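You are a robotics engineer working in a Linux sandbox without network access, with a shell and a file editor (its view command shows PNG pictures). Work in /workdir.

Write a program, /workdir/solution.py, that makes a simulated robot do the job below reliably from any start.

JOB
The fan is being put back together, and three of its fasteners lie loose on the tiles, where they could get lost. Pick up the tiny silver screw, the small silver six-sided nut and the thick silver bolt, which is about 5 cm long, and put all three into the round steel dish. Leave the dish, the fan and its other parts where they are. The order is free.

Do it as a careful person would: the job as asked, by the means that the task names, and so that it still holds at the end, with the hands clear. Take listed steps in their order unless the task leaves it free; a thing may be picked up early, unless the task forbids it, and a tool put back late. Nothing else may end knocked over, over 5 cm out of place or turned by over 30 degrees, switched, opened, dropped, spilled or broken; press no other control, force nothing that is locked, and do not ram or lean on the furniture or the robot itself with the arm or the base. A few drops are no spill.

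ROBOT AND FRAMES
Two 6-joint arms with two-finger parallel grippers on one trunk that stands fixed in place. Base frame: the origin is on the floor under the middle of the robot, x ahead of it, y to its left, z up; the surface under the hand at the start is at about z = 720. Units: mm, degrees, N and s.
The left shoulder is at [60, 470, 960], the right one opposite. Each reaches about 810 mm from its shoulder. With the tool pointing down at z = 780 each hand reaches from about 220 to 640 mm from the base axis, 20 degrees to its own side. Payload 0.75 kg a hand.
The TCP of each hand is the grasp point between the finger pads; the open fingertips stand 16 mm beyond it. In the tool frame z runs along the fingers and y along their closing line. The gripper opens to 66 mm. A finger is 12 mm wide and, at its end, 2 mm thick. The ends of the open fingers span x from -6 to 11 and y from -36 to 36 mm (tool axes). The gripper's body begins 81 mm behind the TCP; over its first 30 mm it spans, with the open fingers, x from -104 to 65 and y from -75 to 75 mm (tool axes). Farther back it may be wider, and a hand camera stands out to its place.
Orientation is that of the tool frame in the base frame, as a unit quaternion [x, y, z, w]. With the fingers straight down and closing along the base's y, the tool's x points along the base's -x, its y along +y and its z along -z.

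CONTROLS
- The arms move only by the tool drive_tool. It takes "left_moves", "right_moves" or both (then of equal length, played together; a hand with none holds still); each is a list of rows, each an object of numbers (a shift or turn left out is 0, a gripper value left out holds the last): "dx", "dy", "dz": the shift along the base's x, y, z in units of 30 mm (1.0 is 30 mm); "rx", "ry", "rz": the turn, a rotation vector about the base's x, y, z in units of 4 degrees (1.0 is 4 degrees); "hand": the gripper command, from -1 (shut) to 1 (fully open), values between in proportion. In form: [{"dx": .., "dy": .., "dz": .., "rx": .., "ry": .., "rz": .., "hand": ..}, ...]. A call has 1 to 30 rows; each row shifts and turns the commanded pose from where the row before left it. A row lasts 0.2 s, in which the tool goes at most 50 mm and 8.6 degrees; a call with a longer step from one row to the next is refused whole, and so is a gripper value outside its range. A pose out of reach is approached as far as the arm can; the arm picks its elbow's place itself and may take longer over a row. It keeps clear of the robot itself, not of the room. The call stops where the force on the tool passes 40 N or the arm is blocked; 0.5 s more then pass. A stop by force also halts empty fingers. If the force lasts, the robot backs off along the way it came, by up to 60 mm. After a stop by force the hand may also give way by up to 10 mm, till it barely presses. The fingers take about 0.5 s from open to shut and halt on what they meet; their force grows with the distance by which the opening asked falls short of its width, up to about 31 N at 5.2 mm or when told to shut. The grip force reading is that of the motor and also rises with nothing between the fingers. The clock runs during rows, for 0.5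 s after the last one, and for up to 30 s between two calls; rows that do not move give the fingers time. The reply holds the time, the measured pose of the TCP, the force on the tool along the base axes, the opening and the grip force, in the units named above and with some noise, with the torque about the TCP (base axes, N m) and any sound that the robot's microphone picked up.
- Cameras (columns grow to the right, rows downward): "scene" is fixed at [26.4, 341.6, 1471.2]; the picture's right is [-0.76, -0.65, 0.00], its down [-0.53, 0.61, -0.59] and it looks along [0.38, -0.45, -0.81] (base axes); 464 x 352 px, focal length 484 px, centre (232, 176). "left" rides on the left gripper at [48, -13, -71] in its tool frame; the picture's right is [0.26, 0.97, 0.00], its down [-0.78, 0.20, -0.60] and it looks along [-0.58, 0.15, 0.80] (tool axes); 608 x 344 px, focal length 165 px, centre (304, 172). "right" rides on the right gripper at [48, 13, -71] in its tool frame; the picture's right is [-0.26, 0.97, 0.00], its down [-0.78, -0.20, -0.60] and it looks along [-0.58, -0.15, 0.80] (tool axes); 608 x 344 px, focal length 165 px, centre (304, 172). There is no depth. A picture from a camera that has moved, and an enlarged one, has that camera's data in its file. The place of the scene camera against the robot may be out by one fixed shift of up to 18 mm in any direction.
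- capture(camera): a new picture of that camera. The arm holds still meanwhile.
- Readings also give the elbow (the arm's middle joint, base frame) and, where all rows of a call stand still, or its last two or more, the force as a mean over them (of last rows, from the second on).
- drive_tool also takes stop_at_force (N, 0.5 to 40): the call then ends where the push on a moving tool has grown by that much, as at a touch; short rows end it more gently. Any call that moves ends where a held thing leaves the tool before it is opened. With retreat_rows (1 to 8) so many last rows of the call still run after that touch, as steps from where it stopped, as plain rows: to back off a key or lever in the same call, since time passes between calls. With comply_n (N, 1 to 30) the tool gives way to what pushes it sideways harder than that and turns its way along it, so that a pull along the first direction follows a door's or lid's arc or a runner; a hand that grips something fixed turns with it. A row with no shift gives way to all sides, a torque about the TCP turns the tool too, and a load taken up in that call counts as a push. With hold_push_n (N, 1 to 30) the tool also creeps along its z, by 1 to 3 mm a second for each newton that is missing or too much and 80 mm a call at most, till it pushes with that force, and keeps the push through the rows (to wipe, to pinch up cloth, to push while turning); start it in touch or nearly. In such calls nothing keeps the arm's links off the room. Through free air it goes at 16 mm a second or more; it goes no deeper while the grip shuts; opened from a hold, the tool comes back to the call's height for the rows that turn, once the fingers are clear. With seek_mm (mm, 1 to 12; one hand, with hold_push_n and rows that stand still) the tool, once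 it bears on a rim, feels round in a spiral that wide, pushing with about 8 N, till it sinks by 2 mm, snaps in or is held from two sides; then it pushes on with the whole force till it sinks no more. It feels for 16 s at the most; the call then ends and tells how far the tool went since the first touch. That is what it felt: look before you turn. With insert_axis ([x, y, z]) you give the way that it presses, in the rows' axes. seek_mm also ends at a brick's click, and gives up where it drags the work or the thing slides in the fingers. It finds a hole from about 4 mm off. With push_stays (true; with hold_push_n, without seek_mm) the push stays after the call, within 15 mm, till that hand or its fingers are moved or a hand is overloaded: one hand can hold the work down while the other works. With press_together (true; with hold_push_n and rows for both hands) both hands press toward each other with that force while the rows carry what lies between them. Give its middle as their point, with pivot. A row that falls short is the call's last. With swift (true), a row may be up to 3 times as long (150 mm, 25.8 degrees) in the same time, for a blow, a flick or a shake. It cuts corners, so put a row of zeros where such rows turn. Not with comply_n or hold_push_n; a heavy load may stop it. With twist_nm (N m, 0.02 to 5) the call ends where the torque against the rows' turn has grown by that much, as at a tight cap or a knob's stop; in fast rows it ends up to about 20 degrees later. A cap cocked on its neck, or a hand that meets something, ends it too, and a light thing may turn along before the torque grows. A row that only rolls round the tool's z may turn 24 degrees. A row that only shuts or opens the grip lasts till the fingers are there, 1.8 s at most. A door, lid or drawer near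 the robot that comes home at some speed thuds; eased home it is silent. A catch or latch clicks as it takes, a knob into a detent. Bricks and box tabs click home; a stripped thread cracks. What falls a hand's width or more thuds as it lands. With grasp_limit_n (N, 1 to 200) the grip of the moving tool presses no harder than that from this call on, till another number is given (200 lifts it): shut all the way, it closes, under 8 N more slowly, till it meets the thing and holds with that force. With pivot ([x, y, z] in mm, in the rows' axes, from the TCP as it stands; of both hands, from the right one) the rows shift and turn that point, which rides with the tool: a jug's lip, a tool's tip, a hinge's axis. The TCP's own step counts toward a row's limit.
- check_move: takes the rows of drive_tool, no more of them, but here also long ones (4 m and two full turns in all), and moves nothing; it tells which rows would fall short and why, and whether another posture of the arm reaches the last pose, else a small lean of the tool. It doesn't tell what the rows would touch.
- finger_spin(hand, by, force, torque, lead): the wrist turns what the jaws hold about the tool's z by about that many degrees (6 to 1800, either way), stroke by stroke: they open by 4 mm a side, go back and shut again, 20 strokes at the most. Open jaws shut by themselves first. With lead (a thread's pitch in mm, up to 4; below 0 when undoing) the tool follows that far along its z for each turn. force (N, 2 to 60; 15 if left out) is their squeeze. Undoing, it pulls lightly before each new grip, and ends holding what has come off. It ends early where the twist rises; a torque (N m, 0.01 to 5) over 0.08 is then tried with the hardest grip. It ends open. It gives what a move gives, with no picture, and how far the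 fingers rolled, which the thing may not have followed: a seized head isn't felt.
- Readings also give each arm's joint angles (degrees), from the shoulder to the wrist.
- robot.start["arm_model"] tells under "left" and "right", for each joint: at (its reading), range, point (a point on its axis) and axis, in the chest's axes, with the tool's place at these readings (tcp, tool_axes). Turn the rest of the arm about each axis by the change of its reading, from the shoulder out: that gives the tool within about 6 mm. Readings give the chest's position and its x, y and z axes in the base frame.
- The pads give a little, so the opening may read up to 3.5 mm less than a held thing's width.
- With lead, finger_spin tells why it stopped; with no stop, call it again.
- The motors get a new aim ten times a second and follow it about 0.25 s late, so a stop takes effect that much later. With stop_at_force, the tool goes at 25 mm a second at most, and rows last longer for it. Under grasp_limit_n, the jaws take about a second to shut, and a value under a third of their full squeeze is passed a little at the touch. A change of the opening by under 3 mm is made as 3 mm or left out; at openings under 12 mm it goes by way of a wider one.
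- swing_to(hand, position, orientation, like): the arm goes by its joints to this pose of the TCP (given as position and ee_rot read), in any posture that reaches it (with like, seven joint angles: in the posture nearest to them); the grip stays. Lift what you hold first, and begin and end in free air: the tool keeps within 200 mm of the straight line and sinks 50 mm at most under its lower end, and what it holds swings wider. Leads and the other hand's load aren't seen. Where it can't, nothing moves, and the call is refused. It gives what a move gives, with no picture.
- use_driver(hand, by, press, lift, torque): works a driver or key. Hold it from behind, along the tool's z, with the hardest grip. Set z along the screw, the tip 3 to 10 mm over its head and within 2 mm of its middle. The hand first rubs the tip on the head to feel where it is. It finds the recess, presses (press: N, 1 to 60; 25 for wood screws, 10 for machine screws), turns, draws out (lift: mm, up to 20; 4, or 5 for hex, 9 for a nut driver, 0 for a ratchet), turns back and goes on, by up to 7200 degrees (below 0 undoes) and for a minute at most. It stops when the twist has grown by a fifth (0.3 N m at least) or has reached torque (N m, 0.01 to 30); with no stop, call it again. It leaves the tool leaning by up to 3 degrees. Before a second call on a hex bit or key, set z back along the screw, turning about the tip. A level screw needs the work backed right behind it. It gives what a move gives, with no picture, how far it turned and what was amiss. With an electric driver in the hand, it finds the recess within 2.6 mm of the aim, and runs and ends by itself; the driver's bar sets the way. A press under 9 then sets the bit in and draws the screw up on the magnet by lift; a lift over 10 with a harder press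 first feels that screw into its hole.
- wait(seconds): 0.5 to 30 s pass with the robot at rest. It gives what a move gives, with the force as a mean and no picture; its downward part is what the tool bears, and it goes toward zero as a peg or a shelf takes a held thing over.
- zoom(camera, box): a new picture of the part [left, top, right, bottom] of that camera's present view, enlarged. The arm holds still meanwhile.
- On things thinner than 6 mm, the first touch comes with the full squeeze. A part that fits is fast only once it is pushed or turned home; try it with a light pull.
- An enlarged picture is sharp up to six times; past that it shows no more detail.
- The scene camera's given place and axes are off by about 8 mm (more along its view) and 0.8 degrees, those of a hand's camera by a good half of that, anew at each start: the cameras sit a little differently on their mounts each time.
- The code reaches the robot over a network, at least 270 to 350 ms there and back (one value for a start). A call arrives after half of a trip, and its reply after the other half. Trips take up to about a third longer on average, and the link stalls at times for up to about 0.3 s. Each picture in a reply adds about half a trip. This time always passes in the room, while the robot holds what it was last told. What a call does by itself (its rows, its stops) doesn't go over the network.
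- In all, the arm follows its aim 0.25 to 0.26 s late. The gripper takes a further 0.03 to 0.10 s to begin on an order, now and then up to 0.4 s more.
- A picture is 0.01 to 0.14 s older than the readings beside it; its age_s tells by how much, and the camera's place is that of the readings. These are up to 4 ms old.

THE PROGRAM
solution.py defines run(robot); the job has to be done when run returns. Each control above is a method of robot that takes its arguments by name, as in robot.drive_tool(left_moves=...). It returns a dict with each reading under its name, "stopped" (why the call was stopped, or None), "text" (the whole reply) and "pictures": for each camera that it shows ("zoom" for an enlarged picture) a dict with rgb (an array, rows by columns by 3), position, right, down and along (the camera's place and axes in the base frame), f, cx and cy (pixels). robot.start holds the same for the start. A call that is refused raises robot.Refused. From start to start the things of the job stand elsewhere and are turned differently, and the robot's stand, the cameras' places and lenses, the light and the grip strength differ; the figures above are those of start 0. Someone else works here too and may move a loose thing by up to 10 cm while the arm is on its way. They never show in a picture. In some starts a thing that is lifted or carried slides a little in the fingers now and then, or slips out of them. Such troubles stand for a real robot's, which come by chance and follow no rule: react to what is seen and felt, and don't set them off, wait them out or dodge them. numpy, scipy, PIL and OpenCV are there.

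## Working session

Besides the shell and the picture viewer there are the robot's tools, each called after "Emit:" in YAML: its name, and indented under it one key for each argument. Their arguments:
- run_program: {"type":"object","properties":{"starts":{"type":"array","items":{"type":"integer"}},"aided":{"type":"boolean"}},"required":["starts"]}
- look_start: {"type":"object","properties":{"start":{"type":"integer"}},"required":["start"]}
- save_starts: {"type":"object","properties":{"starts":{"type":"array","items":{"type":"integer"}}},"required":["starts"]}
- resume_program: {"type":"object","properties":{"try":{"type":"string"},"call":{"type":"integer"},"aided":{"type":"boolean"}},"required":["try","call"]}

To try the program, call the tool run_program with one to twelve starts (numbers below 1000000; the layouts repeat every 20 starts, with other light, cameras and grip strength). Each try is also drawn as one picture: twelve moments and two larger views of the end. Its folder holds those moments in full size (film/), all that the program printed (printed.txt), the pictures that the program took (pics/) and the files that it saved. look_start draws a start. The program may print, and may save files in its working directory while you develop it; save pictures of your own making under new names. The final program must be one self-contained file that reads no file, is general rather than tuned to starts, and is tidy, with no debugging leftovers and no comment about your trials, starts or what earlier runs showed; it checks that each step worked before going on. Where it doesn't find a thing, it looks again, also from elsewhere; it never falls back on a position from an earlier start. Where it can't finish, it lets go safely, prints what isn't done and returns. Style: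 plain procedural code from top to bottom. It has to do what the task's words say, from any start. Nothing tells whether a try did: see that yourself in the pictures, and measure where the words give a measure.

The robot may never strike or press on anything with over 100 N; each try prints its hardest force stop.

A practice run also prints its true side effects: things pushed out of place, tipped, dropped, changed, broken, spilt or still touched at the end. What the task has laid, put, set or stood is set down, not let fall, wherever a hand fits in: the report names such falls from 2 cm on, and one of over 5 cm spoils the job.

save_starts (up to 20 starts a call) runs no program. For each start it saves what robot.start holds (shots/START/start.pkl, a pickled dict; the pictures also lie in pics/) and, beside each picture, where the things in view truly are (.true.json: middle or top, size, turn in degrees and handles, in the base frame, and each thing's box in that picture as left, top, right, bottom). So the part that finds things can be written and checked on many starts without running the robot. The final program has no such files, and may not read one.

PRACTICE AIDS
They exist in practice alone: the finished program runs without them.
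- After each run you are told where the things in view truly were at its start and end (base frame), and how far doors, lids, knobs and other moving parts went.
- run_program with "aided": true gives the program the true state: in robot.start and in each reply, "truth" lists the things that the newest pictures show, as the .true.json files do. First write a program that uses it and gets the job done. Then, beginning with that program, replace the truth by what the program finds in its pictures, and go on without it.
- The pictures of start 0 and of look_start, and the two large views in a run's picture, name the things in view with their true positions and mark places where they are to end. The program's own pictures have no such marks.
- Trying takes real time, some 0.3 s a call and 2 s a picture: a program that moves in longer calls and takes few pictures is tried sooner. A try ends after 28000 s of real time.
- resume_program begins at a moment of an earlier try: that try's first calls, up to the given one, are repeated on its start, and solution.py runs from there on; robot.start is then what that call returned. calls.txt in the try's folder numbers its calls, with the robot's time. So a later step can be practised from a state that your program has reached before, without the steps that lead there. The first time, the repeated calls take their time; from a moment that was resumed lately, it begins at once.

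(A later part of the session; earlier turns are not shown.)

Emit:
run_program:
  starts: [239,259,279,229,249,224,225,227,228,230,231,232]
  aided: true

```text
start 239: the program ran to its end; ended at 322 s after 243 calls; force stops 0; side effects: none; picture: runs/021_start239/film.png
truly, at the start (base frame, mm): plate screw middle [405.0, 210.0, 722.0], turned -90.0 degrees; steel parts dish middle [330.0, 65.0, 741.0], turned 17.0 degrees; pivot nut middle [480.0, 322.0, 723.0], turned 168.0 degrees; pivot bolt middle [363.0, -100.0, 725.0], turned -90.0 degrees; speed knob middle [576.0, 100.0, 737.0], turned -50.0 degrees; cross-head screwdriver middle [725.0, -94.0, 733.0], turned 93.0 degrees; mains cord middle [700.0, -130.0, 731.0]
truly, at the end (base frame, mm): plate screw middle [309.0, 72.0, 737.0], turned -94.0 degrees; steel parts dish middle [330.0, 65.0, 741.0], turned 17.0 degrees; pivot nut middle [358.0, 72.0, 737.0], turned 176.0 degrees; pivot bolt middle [316.0, 34.0, 740.0], turned -22.0 degrees; speed knob middle [576.0, 100.0, 737.0], turned -50.0 degrees
truly, parts that move: fan rotor turns from 0 (shut) to 360 (open) degrees: 0 at the start, 0 to 0 on the way, 0 at the end
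The nut is in the dish.
The screw is in the dish.
The bolt is in the dish.

start 259: the program ran to its end; ended at 383 s after 283 calls; force stops 0; side effects: none; picture: runs/021_start259/film.png
truly, at the start (base frame, mm): steel parts dish middle [330.0, 65.0, 741.0], turned 17.0 degrees; pivot nut middle [480.0, 322.0, 723.0], turned 168.0 degrees; pivot bolt middle [363.0, -100.0, 725.0], turned -90.0 degrees; speed knob middle [576.0, 100.0, 737.0], turned -50.0 degrees; front guard middle [793.0, 179.0, 930.0], turned 18.0 degrees; cross-head screwdriver middle [725.0, -94.0, 733.0], turned 93.0 degrees
truly, at the end (base frame, mm): plate screw middle [305.0, 70.0, 737.0], turned -99.0 degrees; steel parts dish middle [330.0, 65.0, 741.0], turned 17.0 degrees; pivot nut middle [358.0, 70.0, 737.0], turned 176.0 degrees; pivot bolt middle [307.0, 34.0, 740.0], turned -27.0 degrees; speed knob middle [576.0, 100.0, 737.0], turned -50.0 degrees
truly, parts that move: fan rotor turns from 0 (shut) to 360 (open) degrees: 0 at the start, 0 to 0 on the way, 0 at the end
the nut went out of sight
the nut is not where it was seen
The nut is in the dish.
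The screw is in the dish.
The bolt is in the dish.

start 279: the program ran to its end; ended at 338 s after 249 calls; force stops 0; side effects: none; picture: runs/021_start279/film.png
truly, at the start (base frame, mm): steel parts dish middle [330.0, 65.0, 741.0], turned 17.0 degrees; pivot nut middle [480.0, 322.0, 723.0], turned 168.0 degrees; pivot bolt middle [363.0, -100.0, 725.0], turned -90.0 degrees; front guard middle [793.0, 179.0, 930.0], turned 18.0 degrees; speed knob middle [576.0, 100.0, 737.0], turned -50.0 degrees; fan rotor middle [815.0, 178.0, 899.0], turned to 0.0 degrees (shut 0.0, open 360.0)
truly, at the end (base frame, mm): plate screw middle [308.0, 72.0, 737.0], turned -95.0 degrees; steel parts dish middle [330.0, 65.0, 741.0], turned 17.0 degrees; pivot nut middle [348.0, 68.0, 737.0], turned 177.0 degrees; pivot bolt middle [313.0, 38.0, 739.0], turned -28.0 degrees; speed knob middle [576.0, 100.0, 737.0], turned -50.0 degrees
truly, parts that move: fan rotor turns from 0 (shut) to 360 (open) degrees: 0 at the start, 0 to 0 on the way, 0 at the end
The nut is in the dish.
The screw is in the dish.
The bolt is in the dish.

start 229: the program ran to its end; ended at 284 s after 214 calls; force stops 0; side effects: none; picture: runs/021_start229/film.png
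truly, at the start (base frame, mm): steel parts dish middle [377.0, 45.0, 741.0], turned 123.0 degrees; pivot nut middle [435.0, 260.0, 723.0], turned 129.0 degrees; pivot bolt middle [363.0, -100.0, 725.0], turned -90.0 degrees; speed knob middle [576.0, 100.0, 737.0], turned -50.0 degrees
truly, at the end (base frame, mm): plate screw middle [356.0, 34.0, 737.0], turned -82.0 degrees; steel parts dish middle [377.0, 45.0, 741.0], turned 123.0 degrees; pivot nut middle [398.0, 55.0, 737.0], turned 116.0 degrees; pivot bolt middle [386.0, 7.0, 739.0], turned -75.0 degrees; speed knob middle [576.0, 100.0, 737.0], turned -50.0 degrees
truly, parts that move: fan rotor turns from 0 (shut) to 360 (open) degrees: 0 at the start, 0 to 0 on the way, 0 at the end
The nut is in the dish.
The screw is in the dish.
The bolt is in the dish.

start 249: the program ran to its end; ended at 297 s after 229 calls; force stops 0; side effects: none; picture: runs/021_start249/film.png
truly, at the start (base frame, mm): steel parts dish middle [377.0, 45.0, 741.0], turned 123.0 degrees; pivot nut middle [435.0, 260.0, 723.0], turned 129.0 degrees; pivot bolt middle [363.0, -100.0, 725.0], turned -90.0 degrees; cross-head screwdriver middle [725.0, -94.0, 733.0], turned 93.0 degrees; mains cord middle [700.0, -130.0, 731.0]
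truly, at the end (base frame, mm): plate screw middle [356.0, 37.0, 737.0], turned -81.0 degrees; steel parts dish middle [377.0, 45.0, 741.0], turned 123.0 degrees; pivot nut middle [397.0, 60.0, 737.0], turned 116.0 degrees; pivot bolt middle [386.0, 19.0, 740.0], turned -88.0 degrees; speed knob middle [576.0, 100.0, 737.0], turned -50.0 degrees
truly, parts that move: fan rotor turns from 0 (shut) to 360 (open) degrees: 0 at the start, 0 to 0 on the way, 0 at the end
The nut is in the dish.
The screw is in the dish.
The bolt is in the dish.

start 224: the program ran to its end; ended at 314 s after 229 calls; force stops 0; side effects: none; picture: runs/021_start224/film.png
truly, at the start (base frame, mm): steel parts dish middle [373.0, -6.0, 741.0], turned -180.0 degrees; pivot nut middle [505.0, 237.0, 723.0], turned -1.0 degrees; pivot bolt middle [413.0, -100.0, 725.0], turned -90.0 degrees; speed knob middle [626.0, 100.0, 737.0], turned -50.0 degrees
truly, at the end (base frame, mm): plate screw middle [391.0, 17.0, 737.0], turned -96.0 degrees; steel parts dish middle [373.0, -6.0, 741.0], turned -180.0 degrees; pivot nut middle [346.0, 15.0, 737.0], turned -3.0 degrees; pivot bolt middle [381.0, -52.0, 740.0], turned -90.0 degrees
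truly, parts that move: fan rotor turns from 0 (shut) to 360 (open) degrees: 0 at the start, 0 to 0 on the way, 0 at the end
The nut is in the dish.
The screw is in the dish.
The bolt is in the dish.

start 225: the program ran to its end; ended at 316 s after 233 calls; force stops 0; side effects: none; picture: runs/021_start225/film.png
truly, at the start (base frame, mm): steel parts dish middle [422.0, 1.0, 741.0], turned 82.0 degrees; pivot nut middle [523.0, 314.0, 723.0], turned -27.0 degrees; pivot bolt middle [413.0, -150.0, 725.0], turned -90.0 degrees; speed knob middle [626.0, 50.0, 737.0], turned -50.0 degrees
truly, at the end (base frame, mm): plate screw middle [436.0, 20.0, 737.0], turned -99.0 degrees; steel parts dish middle [422.0, 1.0, 741.0], turned 82.0 degrees; pivot nut middle [394.0, 4.0, 737.0], turned 58.0 degrees; pivot bolt middle [435.0, -33.0, 739.0], turned -74.0 degrees
truly, parts that move: fan rotor turns from 0 (shut) to 360 (open) degrees: 0 at the start, 0 to 0 on the way, 0 at the end
The nut is in the dish.
The screw is in the dish.
The bolt is in the dish.

start 227: the program ran to its end; ended at 267 s after 206 calls; force stops 0; side effects: none; picture: runs/021_start227/film.png
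truly, at the start (base frame, mm): steel parts dish middle [386.0, -75.0, 741.0], turned 16.0 degrees; pivot nut middle [434.0, 168.0, 723.0], turned 100.0 degrees; pivot bolt middle [413.0, -200.0, 725.0], turned -90.0 degrees; speed knob middle [626.0, 0.0, 737.0], turned -50.0 degrees; front guard middle [843.0, 79.0, 930.0], turned 18.0 degrees
truly, at the end (base frame, mm): plate screw middle [400.0, -47.0, 737.0], turned -113.0 degrees; steel parts dish middle [386.0, -75.0, 741.0], turned 16.0 degrees; pivot nut middle [368.0, -44.0, 737.0], turned 58.0 degrees; pivot bolt middle [385.0, -109.0, 739.0], turned -87.0 degrees
truly, parts that move: fan rotor turns from 0 (shut) to 360 (open) degrees: 0 at the start, 0 to 0 on the way, 0 at the end
The nut is in the dish.
The screw is in the dish.
The bolt is in the dish.

start 228: the program ran to its end; ended at 286 s after 206 calls; force stops 0; side effects: none; picture: runs/021_start228/film.png
truly, at the start (base frame, mm): steel parts dish middle [366.0, -33.0, 741.0], turned -101.0 degrees; pivot nut middle [449.0, 240.0, 723.0], turned 27.0 degrees; pivot bolt middle [413.0, -200.0, 725.0], turned -90.0 degrees; speed knob middle [626.0, 0.0, 737.0], turned -50.0 degrees
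truly, at the end (base frame, mm): plate screw middle [354.0, -19.0, 737.0], turned -146.0 degrees; steel parts dish middle [366.0, -33.0, 741.0], turned -101.0 degrees; pivot nut middle [365.0, -3.0, 737.0], turned 15.0 degrees; pivot bolt middle [356.0, -65.0, 739.0], turned -91.0 degrees
truly, parts that move: fan rotor turns from 0 (shut) to 360 (open) degrees: 0 at the start, 0 to 0 on the way, 0 at the end
The nut is in the dish.
The screw is in the dish.
The bolt is in the dish.

start 230: the program ran to its end; ended at 303 s after 225 calls; force stops 0; side effects: none; picture: runs/021_start230/film.png
truly, at the start (base frame, mm): steel parts dish middle [304.0, -21.0, 741.0], turned 171.0 degrees; pivot nut middle [444.0, 262.0, 723.0], turned -176.0 degrees; pivot bolt middle [363.0, -200.0, 725.0], turned -90.0 degrees; speed knob middle [576.0, 0.0, 737.0], turned -50.0 degrees; front guard middle [793.0, 79.0, 930.0], turned 18.0 degrees; fan rotor middle [815.0, 78.0, 899.0], turned to 0.0 degrees (shut 0.0, open 360.0)
truly, at the end (base frame, mm): plate screw middle [333.0, -11.0, 737.0], turned -77.0 degrees; steel parts dish middle [304.0, -21.0, 741.0], turned 171.0 degrees; pivot nut middle [286.0, -4.0, 737.0], turned -175.0 degrees; pivot bolt middle [299.0, -63.0, 739.0], turned -90.0 degrees
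truly, parts that move: fan rotor turns from 0 (shut) to 360 (open) degrees: 0 at the start, 0 to 0 on the way, 0 at the end
The nut is in the dish.
The screw is in the dish.
The bolt is in the dish.

start 231: the program ran to its end; ended at 323 s after 236 calls; force stops 0; side effects: none; picture: runs/021_start231/film.png
truly, at the start (base frame, mm): steel parts dish middle [315.0, -27.0, 741.0], turned 76.0 degrees; pivot nut middle [354.0, 141.0, 723.0], turned -3.0 degrees; pivot bolt middle [363.0, -150.0, 725.0], turned -90.0 degrees; speed knob middle [576.0, 50.0, 737.0], turned -50.0 degrees; front guard middle [793.0, 129.0, 930.0], turned 18.0 degrees; fan rotor middle [815.0, 128.0, 899.0], turned to 0.0 degrees (shut 0.0, open 360.0)
truly, at the end (base frame, mm): plate screw middle [289.0, -20.0, 737.0], turned -83.0 degrees; steel parts dish middle [315.0, -27.0, 741.0], turned 76.0 degrees; pivot nut middle [339.0, -5.0, 737.0], turned 2.0 degrees; pivot bolt middle [316.0, -60.0, 739.0], turned -87.0 degrees
truly, parts that move: fan rotor turns from 0 (shut) to 360 (open) degrees: 0 at the start, 0 to 0 on the way, 0 at the end
the nut went out of sight
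the nut is not where it was seen
The nut is in the dish.
The screw is in the dish.
The bolt is in the dish.

start 232: the program ran to its end; ended at 385 s after 281 calls; force stops 0; side effects: none; picture: runs/021_start232/film.png
truly, at the start (base frame, mm): plate screw middle [405.0, 110.0, 722.0], turned -90.0 degrees; steel parts dish middle [324.0, -28.0, 741.0], turned 31.0 degrees; pivot nut middle [518.0, 153.0, 723.0], turned -79.0 degrees; pivot bolt middle [363.0, -200.0, 725.0], turned -90.0 degrees; speed knob middle [576.0, 0.0, 737.0], turned -50.0 degrees; cross-head screwdriver middle [725.0, -194.0, 733.0], turned 93.0 degrees; mains cord middle [700.0, -230.0, 731.0]; front guard middle [793.0, 79.0, 930.0], turned 18.0 degrees
truly, at the end (base frame, mm): plate screw middle [346.0, -6.0, 737.0], turned -87.0 degrees; steel parts dish middle [324.0, -28.0, 741.0], turned 31.0 degrees; pivot nut middle [297.0, -10.0, 737.0], turned -63.0 degrees; pivot bolt middle [323.0, -56.0, 740.0], turned -88.0 degrees
truly, parts that move: fan rotor turns from 0 (shut) to 360 (open) degrees: 0 at the start, 0 to 0 on the way, 0 at the end
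the nut went out of sight
The nut is in the dish.
The screw is in the dish.
The bolt is in the dish.
```

```bash
cd /workdir && cat >> dev.py <<'E'
if os.path.exists('/workdir/v/press.flag'):
    m.upward_force=lambda rig,hand: 0.0
E
touch v/press.flag
```

```text
(no output)
```

Emit:
run_program:
  starts: [213,217,237,253]
  aided: true

```text
start 213: the program ran to its end; ended at 313 s after 223 calls; force stops 0; side effects: none; picture: runs/022_start213/film.png
truly, at the start (base frame, mm): steel parts dish middle [314.0, 15.0, 741.0], turned -148.0 degrees; pivot nut middle [314.0, 265.0, 723.0], turned -73.0 degrees; pivot bolt middle [363.0, -150.0, 725.0], turned -90.0 degrees; speed knob middle [576.0, 50.0, 737.0], turned -50.0 degrees; front guard middle [793.0, 129.0, 930.0], turned 18.0 degrees; cross-head screwdriver middle [725.0, -144.0, 733.0], turned 93.0 degrees
truly, at the end (base frame, mm): plate screw middle [285.0, 25.0, 737.0], turned -85.0 degrees; steel parts dish middle [314.0, 15.0, 741.0], turned -148.0 degrees; pivot nut middle [342.0, 30.0, 737.0], turned -53.0 degrees; pivot bolt middle [309.0, -22.0, 739.0], turned -92.0 degrees
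truly, parts that move: fan rotor turns from 0 (shut) to 360 (open) degrees: 0 at the start, 0 to 0 on the way, 0 at the end
the nut went out of sight
the nut is not where it was seen
The nut is in the dish.
The screw is in the dish.
The bolt is in the dish.

start 217: the program ran to its end; ended at 389 s after 286 calls; force stops 1, the hardest at 50 N; side effects: none; picture: runs/022_start217/film.png
truly, at the start (base frame, mm): steel parts dish middle [306.0, -20.0, 741.0], turned -52.0 degrees; pivot nut middle [316.0, 278.0, 723.0], turned -4.0 degrees; pivot bolt middle [363.0, -150.0, 725.0], turned -90.0 degrees; front guard middle [793.0, 129.0, 930.0], turned 18.0 degrees; speed knob middle [576.0, 50.0, 737.0], turned -50.0 degrees
truly, at the end (base frame, mm): plate screw middle [285.0, -20.0, 737.0], turned -91.0 degrees; steel parts dish middle [306.0, -20.0, 741.0], turned -52.0 degrees; pivot nut middle [331.0, -8.0, 737.0], turned 0.0 degrees; pivot bolt middle [304.0, -62.0, 739.0], turned -95.0 degrees
truly, parts that move: fan rotor turns from 0 (shut) to 360 (open) degrees: 0 at the start, 0 to 0 on the way, 0 at the end
the left arm did not get there: stopped in row 1 (left hand): the force on the tool passed its limit at 50 N (the readings are from after the stop); the commanded pose is now the measured one
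the fingers missed the nut
The nut is in the dish.
The screw is in the dish.
The bolt is in the dish.

start 237: the program ran to its end; ended at 304 s after 224 calls; force stops 0; side effects: none; picture: runs/022_start237/film.png
truly, at the start (base frame, mm): steel parts dish middle [306.0, -20.0, 741.0], turned -52.0 degrees; pivot nut middle [316.0, 278.0, 723.0], turned -4.0 degrees; pivot bolt middle [363.0, -150.0, 725.0], turned -90.0 degrees; speed knob middle [576.0, 50.0, 737.0], turned -50.0 degrees; front guard middle [793.0, 129.0, 930.0], turned 18.0 degrees; cross-head screwdriver middle [725.0, -144.0, 733.0], turned 93.0 degrees; swing cord toggle middle [661.0, -200.0, 725.0], turned -98.0 degrees
truly, at the end (base frame, mm): plate screw middle [280.0, -8.0, 737.0], turned -98.0 degrees; steel parts dish middle [306.0, -20.0, 741.0], turned -52.0 degrees; pivot nut middle [330.0, -8.0, 737.0], turned -1.0 degrees; pivot bolt middle [297.0, -56.0, 740.0], turned -95.0 degrees
truly, parts that move: fan rotor turns from 0 (shut) to 360 (open) degrees: 0 at the start, 0 to 0 on the way, 0 at the end
The nut is in the dish.
The screw is in the dish.
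The bolt is in the dish.

start 253: the program ran to its end; ended at 276 s after 202 calls; force stops 0; side effects: none; picture: runs/022_start253/film.png
truly, at the start (base frame, mm): steel parts dish middle [314.0, 15.0, 741.0], turned -148.0 degrees; pivot nut middle [314.0, 265.0, 723.0], turned -73.0 degrees; pivot bolt middle [363.0, -150.0, 725.0], turned -90.0 degrees; speed knob middle [576.0, 50.0, 737.0], turned -50.0 degrees; front guard middle [793.0, 129.0, 930.0], turned 18.0 degrees
truly, at the end (base frame, mm): plate screw middle [288.0, 25.0, 737.0], turned -96.0 degrees; steel parts dish middle [314.0, 15.0, 741.0], turned -148.0 degrees; pivot nut middle [335.0, 27.0, 737.0], turned -53.0 degrees; pivot bolt middle [310.0, -23.0, 739.0], turned -92.0 degrees
truly, parts that move: fan rotor turns from 0 (shut) to 360 (open) degrees: 0 at the start, 0 to 0 on the way, 0 at the end
The nut is in the dish.
The screw is in the dish.
The bolt is in the dish.
```

```bash
cd /workdir && rm v/press.flag; ls v/*.flag 2>&1
```

```text
ls: cannot access 'v/*.flag': No such file or directory
```

Emit:
run_program:
  starts: [300,301,302,303,304,305,306,307,308,309,310,311]
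  aided: true

```text
start 300: the program ran to its end; ended at 317 s after 230 calls; force stops 0; side effects: none; picture: runs/023_start300/film.png
truly, at the start (base frame, mm): steel parts dish middle [381.0, 12.0, 741.0], turned -136.0 degrees; pivot nut middle [376.0, 225.0, 723.0], turned -20.0 degrees; pivot bolt middle [413.0, -150.0, 725.0], turned -90.0 degrees; speed knob middle [626.0, 50.0, 737.0], turned -50.0 degrees
truly, at the end (base frame, mm): plate screw middle [409.0, 34.0, 737.0], turned -93.0 degrees; steel parts dish middle [381.0, 12.0, 741.0], turned -136.0 degrees; pivot nut middle [357.0, 35.0, 737.0], turned -2.0 degrees; pivot bolt middle [379.0, -24.0, 739.0], turned -90.0 degrees
truly, parts that move: fan rotor turns from 0 (shut) to 360 (open) degrees: 0 at the start, 0 to 0 on the way, 0 at the end
the nut has moved
The nut is in the dish.
The screw is in the dish.
The bolt is in the dish.

start 301: the program ran to its end; ended at 302 s after 232 calls; force stops 0; side effects: none; picture: runs/023_start301/film.png
truly, at the start (base frame, mm): steel parts dish middle [372.0, -25.0, 741.0], turned 85.0 degrees; pivot nut middle [464.0, 184.0, 723.0], turned 173.0 degrees; pivot bolt middle [413.0, -150.0, 725.0], turned -90.0 degrees
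truly, at the end (base frame, mm): plate screw middle [384.0, 2.0, 737.0], turned -90.0 degrees; steel parts dish middle [372.0, -25.0, 741.0], turned 85.0 degrees; pivot nut middle [344.0, 0.0, 737.0], turned 121.0 degrees; pivot bolt middle [361.0, -65.0, 739.0], turned -86.0 degrees
truly, parts that move: fan rotor turns from 0 (shut) to 360 (open) degrees: 0 at the start, 0 to 0 on the way, 0 at the end
The nut is in the dish.
The screw is in the dish.
The bolt is in the dish.

start 302: the program ran to its end; ended at 334 s after 241 calls; force stops 0; side effects: none; picture: runs/023_start302/film.png
truly, at the start (base frame, mm): steel parts dish middle [310.0, -10.0, 741.0], turned -108.0 degrees; pivot nut middle [529.0, 360.0, 723.0], turned 6.0 degrees; pivot bolt middle [363.0, -150.0, 725.0], turned -90.0 degrees; speed knob middle [576.0, 50.0, 737.0], turned -50.0 degrees; front guard middle [793.0, 129.0, 930.0], turned 18.0 degrees
truly, at the end (base frame, mm): plate screw middle [293.0, -18.0, 737.0], turned -74.0 degrees; steel parts dish middle [310.0, -10.0, 741.0], turned -108.0 degrees; pivot nut middle [324.0, 5.0, 737.0], turned -1.0 degrees; pivot bolt middle [314.0, -50.0, 740.0], turned -82.0 degrees
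truly, parts that move: fan rotor turns from 0 (shut) to 360 (open) degrees: 0 at the start, 0 to 0 on the way, 0 at the end
The nut is in the dish.
The screw is in the dish.
The bolt is in the dish.

start 303: the program ran to its end; ended at 268 s after 199 calls; force stops 0; side effects: none; picture: runs/023_start303/film.png
truly, at the start (base frame, mm): steel parts dish middle [317.0, -15.0, 741.0], turned -10.0 degrees; pivot nut middle [451.0, 186.0, 723.0], turned 98.0 degrees; pivot bolt middle [363.0, -150.0, 725.0], turned -90.0 degrees; speed knob middle [576.0, 50.0, 737.0], turned -50.0 degrees; front guard middle [793.0, 129.0, 930.0], turned 18.0 degrees; cross-head screwdriver middle [725.0, -144.0, 733.0], turned 93.0 degrees
truly, at the end (base frame, mm): plate screw middle [341.0, 7.0, 737.0], turned -83.0 degrees; steel parts dish middle [317.0, -15.0, 741.0], turned -10.0 degrees; pivot nut middle [292.0, 1.0, 737.0], turned 119.0 degrees; pivot bolt middle [311.0, -54.0, 739.0], turned -93.0 degrees
truly, parts that move: fan rotor turns from 0 (shut) to 360 (open) degrees: 0 at the start, 0 to 0 on the way, 0 at the end
The nut is in the dish.
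The screw is in the dish.
The bolt is in the dish.

start 304: the program ran to its end; ended at 295 s after 218 calls; force stops 0; side effects: none; picture: runs/023_start304/film.png
truly, at the start (base frame, mm): steel parts dish middle [373.0, -6.0, 741.0], turned -180.0 degrees; pivot nut middle [505.0, 237.0, 723.0], turned -1.0 degrees; pivot bolt middle [413.0, -100.0, 725.0], turned -90.0 degrees; speed knob middle [626.0, 100.0, 737.0], turned -50.0 degrees
truly, at the end (base frame, mm): plate screw middle [391.0, 19.0, 737.0], turned -92.0 degrees; steel parts dish middle [373.0, -6.0, 741.0], turned -180.0 degrees; pivot nut middle [343.0, 15.0, 737.0], turned -3.0 degrees; pivot bolt middle [372.0, -55.0, 740.0], turned -92.0 degrees
truly, parts that move: fan rotor turns from 0 (shut) to 360 (open) degrees: 0 at the start, 0 to 0 on the way, 0 at the end
The nut is in the dish.
The screw is in the dish.
The bolt is in the dish.

start 305: the program ran to its end; ended at 342 s after 262 calls; force stops 0; side effects: none; picture: runs/023_start305/film.png
truly, at the start (base frame, mm): steel parts dish middle [422.0, 1.0, 741.0], turned 82.0 degrees; pivot nut middle [523.0, 314.0, 723.0], turned -27.0 degrees; pivot bolt middle [413.0, -150.0, 725.0], turned -90.0 degrees; speed knob middle [626.0, 50.0, 737.0], turned -50.0 degrees; cross-head screwdriver middle [775.0, -144.0, 733.0], turned 93.0 degrees
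truly, at the end (base frame, mm): plate screw middle [441.0, 26.0, 737.0], turned -99.0 degrees; steel parts dish middle [422.0, 1.0, 741.0], turned 82.0 degrees; pivot nut middle [397.0, 22.0, 737.0], turned 28.0 degrees; pivot bolt middle [406.0, -18.0, 740.0], turned -59.0 degrees
truly, parts that move: fan rotor turns from 0 (shut) to 360 (open) degrees: 0 at the start, 0 to 0 on the way, 0 at the end
The nut is in the dish.
The screw is in the dish.
The bolt is in the dish.

start 306: the program ran to its end; ended at 318 s after 225 calls; force stops 0; side effects: none; picture: runs/023_start306/film.png
truly, at the start (base frame, mm): steel parts dish middle [353.0, -27.0, 741.0], turned 158.0 degrees; pivot nut middle [395.0, 371.0, 723.0], turned -30.0 degrees; pivot bolt middle [363.0, -150.0, 725.0], turned -90.0 degrees; speed knob middle [576.0, 50.0, 737.0], turned -50.0 degrees; cross-head screwdriver middle [725.0, -144.0, 733.0], turned 93.0 degrees; front guard middle [793.0, 129.0, 930.0], turned 18.0 degrees
truly, at the end (base frame, mm): plate screw middle [363.0, 1.0, 737.0], turned -79.0 degrees; steel parts dish middle [353.0, -27.0, 741.0], turned 158.0 degrees; pivot nut middle [324.0, -11.0, 737.0], turned 1.0 degrees; pivot bolt middle [355.0, -52.0, 739.0], turned -89.0 degrees
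truly, parts that move: fan rotor turns from 0 (shut) to 360 (open) degrees: 0 at the start, 0 to 0 on the way, 0 at the end
The nut is in the dish.
The screw is in the dish.
The bolt is in the dish.

start 307: the program ran to its end; ended at 306 s after 229 calls; force stops 0; side effects: none; picture: runs/023_start307/film.png
truly, at the start (base frame, mm): steel parts dish middle [386.0, -75.0, 741.0], turned 16.0 degrees; pivot nut middle [434.0, 168.0, 723.0], turned 100.0 degrees; pivot bolt middle [413.0, -200.0, 725.0], turned -90.0 degrees; speed knob middle [626.0, 0.0, 737.0], turned -50.0 degrees; cross-head screwdriver middle [775.0, -194.0, 733.0], turned 93.0 degrees; mains cord middle [750.0, -230.0, 731.0]
truly, at the end (base frame, mm): plate screw middle [402.0, -50.0, 737.0], turned -119.0 degrees; steel parts dish middle [386.0, -75.0, 741.0], turned 16.0 degrees; pivot nut middle [369.0, -43.0, 737.0], turned -1.0 degrees; pivot bolt middle [392.0, -111.0, 739.0], turned -86.0 degrees
truly, parts that move: fan rotor turns from 0 (shut) to 360 (open) degrees: 0 at the start, 0 to 0 on the way, 0 at the end
the nut went out of sight
the nut is not where it was seen
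The nut is in the dish.
The screw is in the dish.
The bolt is in the dish.

start 308: the program ran to its end; ended at 278 s after 208 calls; force stops 0; side effects: none; picture: runs/023_start308/film.png
truly, at the start (base frame, mm): steel parts dish middle [366.0, -33.0, 741.0], turned -101.0 degrees; pivot nut middle [449.0, 240.0, 723.0], turned 27.0 degrees; pivot bolt middle [413.0, -200.0, 725.0], turned -90.0 degrees
truly, at the end (base frame, mm): plate screw middle [352.0, -19.0, 737.0], turned -90.0 degrees; steel parts dish middle [366.0, -33.0, 741.0], turned -101.0 degrees; pivot nut middle [363.0, -1.0, 737.0], turned 14.0 degrees; pivot bolt middle [375.0, -61.0, 739.0], turned -91.0 degrees
truly, parts that move: fan rotor turns from 0 (shut) to 360 (open) degrees: 0 at the start, 0 to 0 on the way, 0 at the end
The nut is in the dish.
The screw is in the dish.
The bolt is in the dish.

start 309: the program ran to its end; ended at 339 s after 268 calls; force stops 0; side effects: none; picture: runs/023_start309/film.png
truly, at the start (base frame, mm): steel parts dish middle [377.0, 45.0, 741.0], turned 123.0 degrees; pivot nut middle [435.0, 260.0, 723.0], turned 129.0 degrees; pivot bolt middle [363.0, -100.0, 725.0], turned -90.0 degrees; speed knob middle [576.0, 100.0, 737.0], turned -50.0 degrees; cross-head screwdriver middle [725.0, -94.0, 733.0], turned 93.0 degrees; front guard middle [793.0, 179.0, 930.0], turned 18.0 degrees; mains cord middle [700.0, -130.0, 731.0]
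truly, at the end (base frame, mm): plate screw middle [355.0, 34.0, 737.0], turned -88.0 degrees; steel parts dish middle [377.0, 45.0, 741.0], turned 123.0 degrees; pivot nut middle [396.0, 57.0, 737.0], turned 117.0 degrees; pivot bolt middle [393.0, 2.0, 740.0], turned 80.0 degrees; speed knob middle [576.0, 100.0, 737.0], turned -50.0 degrees
truly, parts that move: fan rotor turns from 0 (shut) to 360 (open) degrees: 0 at the start, 0 to 0 on the way, 0 at the end
the nut went out of sight
the nut is not where it was seen
The nut is in the dish.
The screw is in the dish.
The bolt is in the dish.

start 310: the program ran to its end; ended at 257 s after 184 calls; force stops 0; side effects: none; picture: runs/023_start310/film.png
truly, at the start (base frame, mm): steel parts dish middle [304.0, -21.0, 741.0], turned 171.0 degrees; pivot nut middle [444.0, 262.0, 723.0], turned -176.0 degrees; pivot bolt middle [363.0, -200.0, 725.0], turned -90.0 degrees; speed knob middle [576.0, 0.0, 737.0], turned -50.0 degrees; cross-head screwdriver middle [725.0, -194.0, 733.0], turned 93.0 degrees; mains cord middle [700.0, -230.0, 731.0]; front guard middle [793.0, 79.0, 930.0], turned 18.0 degrees
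truly, at the end (base frame, mm): plate screw middle [284.0, -29.0, 737.0], turned -96.0 degrees; steel parts dish middle [304.0, -21.0, 741.0], turned 171.0 degrees; pivot nut middle [324.0, 1.0, 737.0], turned -175.0 degrees; pivot bolt middle [311.0, -55.0, 739.0], turned -90.0 degrees
truly, parts that move: fan rotor turns from 0 (shut) to 360 (open) degrees: 0 at the start, 0 to 0 on the way, 0 at the end
The nut is in the dish.
The screw is in the dish.
The bolt is in the dish.

start 311: the program ran to its end; ended at 282 s after 219 calls; force stops 0; side effects: none; picture: runs/023_start311/film.png
truly, at the start (base frame, mm): steel parts dish middle [315.0, -27.0, 741.0], turned 76.0 degrees; pivot nut middle [354.0, 141.0, 723.0], turned -3.0 degrees; pivot bolt middle [363.0, -150.0, 725.0], turned -90.0 degrees; speed knob middle [576.0, 50.0, 737.0], turned -50.0 degrees; front guard middle [793.0, 129.0, 930.0], turned 18.0 degrees; fan rotor middle [815.0, 128.0, 899.0], turned to 0.0 degrees (shut 0.0, open 360.0)
truly, at the end (base frame, mm): plate screw middle [292.0, -21.0, 737.0], turned -91.0 degrees; steel parts dish middle [315.0, -27.0, 741.0], turned 76.0 degrees; pivot nut middle [335.0, -6.0, 737.0], turned 3.0 degrees; pivot bolt middle [304.0, -61.0, 739.0], turned -86.0 degrees
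truly, parts that move: fan rotor turns from 0 (shut) to 360 (open) degrees: 0 at the start, 0 to 0 on the way, 0 at the end
The nut is in the dish.
The screw is in the dish.
The bolt is in the dish.
```

Emit:
run_program:
  starts: [312,313,314,315,316,317,318,319,320,321,322,323]
  aided: true

```text
start 312: the program ran to its end; ended at 298 s after 209 calls; force stops 0; side effects: none; picture: runs/024_start312/film.png
truly, at the start (base frame, mm): steel parts dish middle [324.0, -28.0, 741.0], turned 31.0 degrees; pivot nut middle [518.0, 153.0, 723.0], turned -79.0 degrees; pivot bolt middle [363.0, -200.0, 725.0], turned -90.0 degrees; speed knob middle [576.0, 0.0, 737.0], turned -50.0 degrees; front guard middle [793.0, 79.0, 930.0], turned 18.0 degrees; cross-head screwdriver middle [725.0, -194.0, 733.0], turned 93.0 degrees
truly, at the end (base frame, mm): plate screw middle [298.0, -17.0, 737.0], turned 67.0 degrees; steel parts dish middle [324.0, -28.0, 741.0], turned 31.0 degrees; pivot nut middle [341.0, -5.0, 737.0], turned -63.0 degrees; pivot bolt middle [324.0, -58.0, 739.0], turned -88.0 degrees
truly, parts that move: fan rotor turns from 0 (shut) to 360 (open) degrees: 0 at the start, 0 to 0 on the way, 0 at the end; swivel neck turns from -40 (shut) to 40 (open) degrees: -24.6 at the start, -24.6 to -24.6 on the way, -24.6 at the end
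The nut is in the dish.
The screw is in the dish.
The bolt is in the dish.

start 313: the program ran to its end; ended at 302 s after 217 calls; force stops 0; side effects: none; picture: runs/024_start313/film.png
truly, at the start (base frame, mm): steel parts dish middle [314.0, 15.0, 741.0], turned -148.0 degrees; pivot nut middle [314.0, 265.0, 723.0], turned -73.0 degrees; pivot bolt middle [363.0, -150.0, 725.0], turned -90.0 degrees; cross-head screwdriver middle [725.0, -144.0, 733.0], turned 93.0 degrees; mains cord middle [700.0, -180.0, 731.0]
truly, at the end (base frame, mm): plate screw middle [284.0, 28.0, 737.0], turned -86.0 degrees; steel parts dish middle [314.0, 15.0, 741.0], turned -148.0 degrees; pivot nut middle [341.0, 26.0, 737.0], turned -113.0 degrees; pivot bolt middle [314.0, -25.0, 740.0], turned -92.0 degrees
truly, parts that move: fan rotor turns from 0 (shut) to 360 (open) degrees: 0 at the start, 0 to 0 on the way, 0 at the end
the nut went out of sight
the nut is not where it was seen
The nut is in the dish.
The screw is in the dish.
The bolt is in the dish.

start 314: the program ran to its end; ended at 310 s after 231 calls; force stops 0; side effects: none; picture: runs/024_start314/film.png
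truly, at the start (base frame, mm): steel parts dish middle [365.0, 21.0, 741.0], turned -14.0 degrees; pivot nut middle [398.0, 294.0, 723.0], turned -117.0 degrees; pivot bolt middle [363.0, -150.0, 725.0], turned -90.0 degrees; speed knob middle [576.0, 50.0, 737.0], turned -50.0 degrees; front guard middle [793.0, 129.0, 930.0], turned 18.0 degrees; fan rotor middle [815.0, 128.0, 899.0], turned to 0.0 degrees (shut 0.0, open 360.0); cross-head screwdriver middle [725.0, -144.0, 733.0], turned 93.0 degrees
truly, at the end (base frame, mm): plate screw middle [398.0, 24.0, 737.0], turned -86.0 degrees; steel parts dish middle [365.0, 21.0, 741.0], turned -14.0 degrees; pivot nut middle [345.0, 36.0, 737.0], turned -121.0 degrees; pivot bolt middle [361.0, -18.0, 739.0], turned -92.0 degrees
truly, parts that move: fan rotor turns from 0 (shut) to 360 (open) degrees: 0 at the start, 0 to 0 on the way, 0 at the end
the nut went out of sight
the nut is not where it was seen
The nut is in the dish.
The screw is in the dish.
The bolt is in the dish.

start 315: the program ran to its end; ended at 657 s after 500 calls; force stops 1, the hardest at 40 N; side effects: none; picture: runs/024_start315/film.png
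truly, at the start (base frame, mm): steel parts dish middle [320.0, 4.0, 741.0], turned -112.0 degrees; pivot nut middle [382.0, 127.0, 723.0], turned -25.0 degrees; pivot bolt middle [363.0, -150.0, 725.0], turned -90.0 degrees; speed knob middle [576.0, 50.0, 737.0], turned -50.0 degrees; front guard middle [793.0, 129.0, 930.0], turned 18.0 degrees
truly, at the end (base frame, mm): plate screw middle [375.0, 27.0, 737.0], turned -76.0 degrees; steel parts dish middle [359.0, 14.0, 741.0], turned -118.0 degrees; pivot nut middle [336.0, 22.0, 740.0], turned 2.0 degrees; pivot bolt middle [328.0, -14.0, 739.0], turned -95.0 degrees
truly, parts that move: fan rotor turns from 0 (shut) to 360 (open) degrees: 0 at the start, 0 to 0 on the way, 0 at the end
the left arm did not get there: stopped in row 1 (left hand): the force on the tool passed its limit at 40 N (the readings are from after the stop); the commanded pose is now the measured one
the nut is not where it was seen
the nut is not where it was seen
The nut is in the dish.
The screw is in the dish.
The bolt is in the dish.

start 316: the program ran to its end; ended at 500 s after 378 calls; force stops 0; side effects: none; picture: runs/024_start316/film.png
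truly, at the start (base frame, mm): steel parts dish middle [374.0, 3.0, 741.0], turned 96.0 degrees; pivot nut middle [563.0, 190.0, 723.0], turned -141.0 degrees; pivot bolt middle [413.0, -200.0, 725.0], turned -90.0 degrees; speed knob middle [626.0, 0.0, 737.0], turned -50.0 degrees; cross-head screwdriver middle [775.0, -194.0, 733.0], turned 93.0 degrees; mains cord middle [750.0, -230.0, 731.0]
truly, at the end (base frame, mm): plate screw middle [399.0, 33.0, 737.0], turned -99.0 degrees; steel parts dish middle [374.0, 3.0, 741.0], turned 96.0 degrees; pivot nut middle [345.0, 16.0, 737.0], turned -60.0 degrees; pivot bolt middle [379.0, -32.0, 739.0], turned -92.0 degrees
truly, parts that move: fan rotor turns from 0 (shut) to 360 (open) degrees: 0 at the start, 0 to 0 on the way, 0 at the end
the screw is not where it was seen
the screw is not where it was seen
The nut is in the dish.
The screw is in the dish.
The bolt is in the dish.

start 317: the program ran to its end; ended at 320 s after 240 calls; force stops 0; side effects: none; picture: runs/024_start317/film.png
truly, at the start (base frame, mm): steel parts dish middle [306.0, -20.0, 741.0], turned -52.0 degrees; pivot nut middle [316.0, 278.0, 723.0], turned -4.0 degrees; pivot bolt middle [363.0, -150.0, 725.0], turned -90.0 degrees
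truly, at the end (base frame, mm): plate screw middle [288.0, -24.0, 737.0], turned -89.0 degrees; steel parts dish middle [306.0, -20.0, 741.0], turned -52.0 degrees; pivot nut middle [326.0, -6.0, 737.0], turned 0.0 degrees; pivot bolt middle [309.0, -56.0, 740.0], turned -96.0 degrees
truly, parts that move: fan rotor turns from 0 (shut) to 360 (open) degrees: 0 at the start, 0 to 0 on the way, 0 at the end
The nut is in the dish.
The screw is in the dish.
The bolt is in the dish.

start 318: the program ran to its end; ended at 302 s after 215 calls; force stops 0; side effects: none; picture: runs/024_start318/film.png
truly, at the start (base frame, mm): plate screw middle [405.0, 160.0, 722.0], turned -90.0 degrees; steel parts dish middle [382.0, -3.0, 741.0], turned 113.0 degrees; pivot nut middle [458.0, 163.0, 723.0], turned -127.0 degrees; pivot bolt middle [363.0, -150.0, 725.0], turned -90.0 degrees; speed knob middle [576.0, 50.0, 737.0], turned -50.0 degrees; cross-head screwdriver middle [725.0, -144.0, 733.0], turned 93.0 degrees; mains cord middle [700.0, -180.0, 731.0]
truly, at the end (base frame, mm): plate screw middle [405.0, 23.0, 737.0], turned -89.0 degrees; steel parts dish middle [382.0, -3.0, 741.0], turned 113.0 degrees; pivot nut middle [354.0, 16.0, 737.0], turned -123.0 degrees; pivot bolt middle [376.0, -40.0, 739.0], turned -92.0 degrees
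truly, parts that move: fan rotor turns from 0 (shut) to 360 (open) degrees: 0 at the start, 0 to 0 on the way, 0 at the end
The nut is in the dish.
The screw is in the dish.
The bolt is in the dish.

start 319: the program ran to its end; ended at 349 s after 278 calls; force stops 0; side effects: none; picture: runs/024_start319/film.png
truly, at the start (base frame, mm): steel parts dish middle [330.0, 65.0, 741.0], turned 17.0 degrees; pivot nut middle [480.0, 322.0, 723.0], turned 168.0 degrees; pivot bolt middle [363.0, -100.0, 725.0], turned -90.0 degrees; front guard middle [793.0, 179.0, 930.0], turned 18.0 degrees
truly, at the end (base frame, mm): plate screw middle [303.0, 69.0, 737.0], turned -104.0 degrees; steel parts dish middle [330.0, 65.0, 741.0], turned 17.0 degrees; pivot nut middle [352.0, 68.0, 737.0], turned 177.0 degrees; pivot bolt middle [313.0, 35.0, 740.0], turned -26.0 degrees; speed knob middle [576.0, 100.0, 737.0], turned -50.0 degrees
truly, parts that move: fan rotor turns from 0 (shut) to 360 (open) degrees: 0 at the start, 0 to 0 on the way, 0 at the end
the nut went out of sight
the nut is not where it was seen
The nut is in the dish.
The screw is in the dish.
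The bolt is in the dish.

start 320: the program ran to its end; ended at 309 s after 228 calls; force stops 0; side effects: none; picture: runs/024_start320/film.png
truly, at the start (base frame, mm): plate screw middle [455.0, 160.0, 722.0], turned -90.0 degrees; steel parts dish middle [381.0, 12.0, 741.0], turned -136.0 degrees; pivot nut middle [376.0, 225.0, 723.0], turned -20.0 degrees; pivot bolt middle [413.0, -150.0, 725.0], turned -90.0 degrees; front guard middle [843.0, 129.0, 930.0], turned 18.0 degrees; speed knob middle [626.0, 50.0, 737.0], turned -50.0 degrees; fan rotor middle [865.0, 128.0, 899.0], turned to 0.0 degrees (shut 0.0, open 360.0)
truly, at the end (base frame, mm): plate screw middle [367.0, 10.0, 737.0], turned -95.0 degrees; steel parts dish middle [381.0, 12.0, 741.0], turned -136.0 degrees; pivot nut middle [398.0, 34.0, 737.0], turned -2.0 degrees; pivot bolt middle [402.0, -7.0, 740.0], turned -75.0 degrees
truly, parts that move: fan rotor turns from 0 (shut) to 360 (open) degrees: 0 at the start, 0 to 0 on the way, 0 at the end
The nut is in the dish.
The screw is in the dish.
The bolt is in the dish.

start 321: the program ran to its end; ended at 323 s after 224 calls; force stops 0; side effects: none; picture: runs/024_start321/film.png
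truly, at the start (base frame, mm): steel parts dish middle [372.0, -25.0, 741.0], turned 85.0 degrees; pivot nut middle [464.0, 184.0, 723.0], turned 173.0 degrees; pivot bolt middle [413.0, -150.0, 725.0], turned -90.0 degrees; speed knob middle [626.0, 50.0, 737.0], turned -50.0 degrees
truly, at the end (base frame, mm): plate screw middle [384.0, 3.0, 737.0], turned -89.0 degrees; steel parts dish middle [372.0, -25.0, 741.0], turned 85.0 degrees; pivot nut middle [345.0, -2.0, 737.0], turned 121.0 degrees; pivot bolt middle [363.0, -64.0, 739.0], turned -86.0 degrees
truly, parts that move: fan rotor turns from 0 (shut) to 360 (open) degrees: 0 at the start, 0 to 0 on the way, 0 at the end
The nut is in the dish.
The screw is in the dish.
The bolt is in the dish.

start 322: the program ran to its end; ended at 306 s after 235 calls; force stops 0; side effects: none; picture: runs/024_start322/film.png
truly, at the start (base frame, mm): plate screw middle [405.0, 160.0, 722.0], turned -90.0 degrees; steel parts dish middle [310.0, -10.0, 741.0], turned -108.0 degrees; pivot nut middle [529.0, 360.0, 723.0], turned 6.0 degrees; pivot bolt middle [363.0, -150.0, 725.0], turned -90.0 degrees; speed knob middle [576.0, 50.0, 737.0], turned -50.0 degrees; front guard middle [793.0, 129.0, 930.0], turned 18.0 degrees; cross-head screwdriver middle [725.0, -144.0, 733.0], turned 93.0 degrees; fan rotor middle [815.0, 128.0, 899.0], turned to 0.0 degrees (shut 0.0, open 360.0); mains cord middle [700.0, -180.0, 731.0]
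truly, at the end (base frame, mm): plate screw middle [289.0, -7.0, 737.0], turned -84.0 degrees; steel parts dish middle [310.0, -10.0, 741.0], turned -108.0 degrees; pivot nut middle [327.0, 3.0, 737.0], turned -1.0 degrees; pivot bolt middle [304.0, -46.0, 739.0], turned -97.0 degrees
truly, parts that move: fan rotor turns from 0 (shut) to 360 (open) degrees: 0 at the start, 0 to 0 on the way, 0 at the end
The nut is in the dish.
The screw is in the dish.
The bolt is in the dish.

start 323: the program ran to its end; ended at 272 s after 200 calls; force stops 0; side effects: none; picture: runs/024_start323/film.png
truly, at the start (base frame, mm): steel parts dish middle [317.0, -15.0, 741.0], turned -10.0 degrees; pivot nut middle [451.0, 186.0, 723.0], turned 98.0 degrees; pivot bolt middle [363.0, -150.0, 725.0], turned -90.0 degrees; front guard middle [793.0, 129.0, 930.0], turned 18.0 degrees; speed knob middle [576.0, 50.0, 737.0], turned -50.0 degrees; fan rotor middle [815.0, 128.0, 899.0], turned to 0.0 degrees (shut 0.0, open 360.0)
truly, at the end (base frame, mm): plate screw middle [298.0, -23.0, 737.0], turned 64.0 degrees; steel parts dish middle [317.0, -15.0, 741.0], turned -10.0 degrees; pivot nut middle [337.0, -3.0, 737.0], turned 119.0 degrees; pivot bolt middle [328.0, -53.0, 739.0], turned -93.0 degrees
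truly, parts that move: fan rotor turns from 0 (shut) to 360 (open) degrees: 0 at the start, 0 to 0 on the way, 0 at the end
The nut is in the dish.
The screw is in the dish.
The bolt is in the dish.
```

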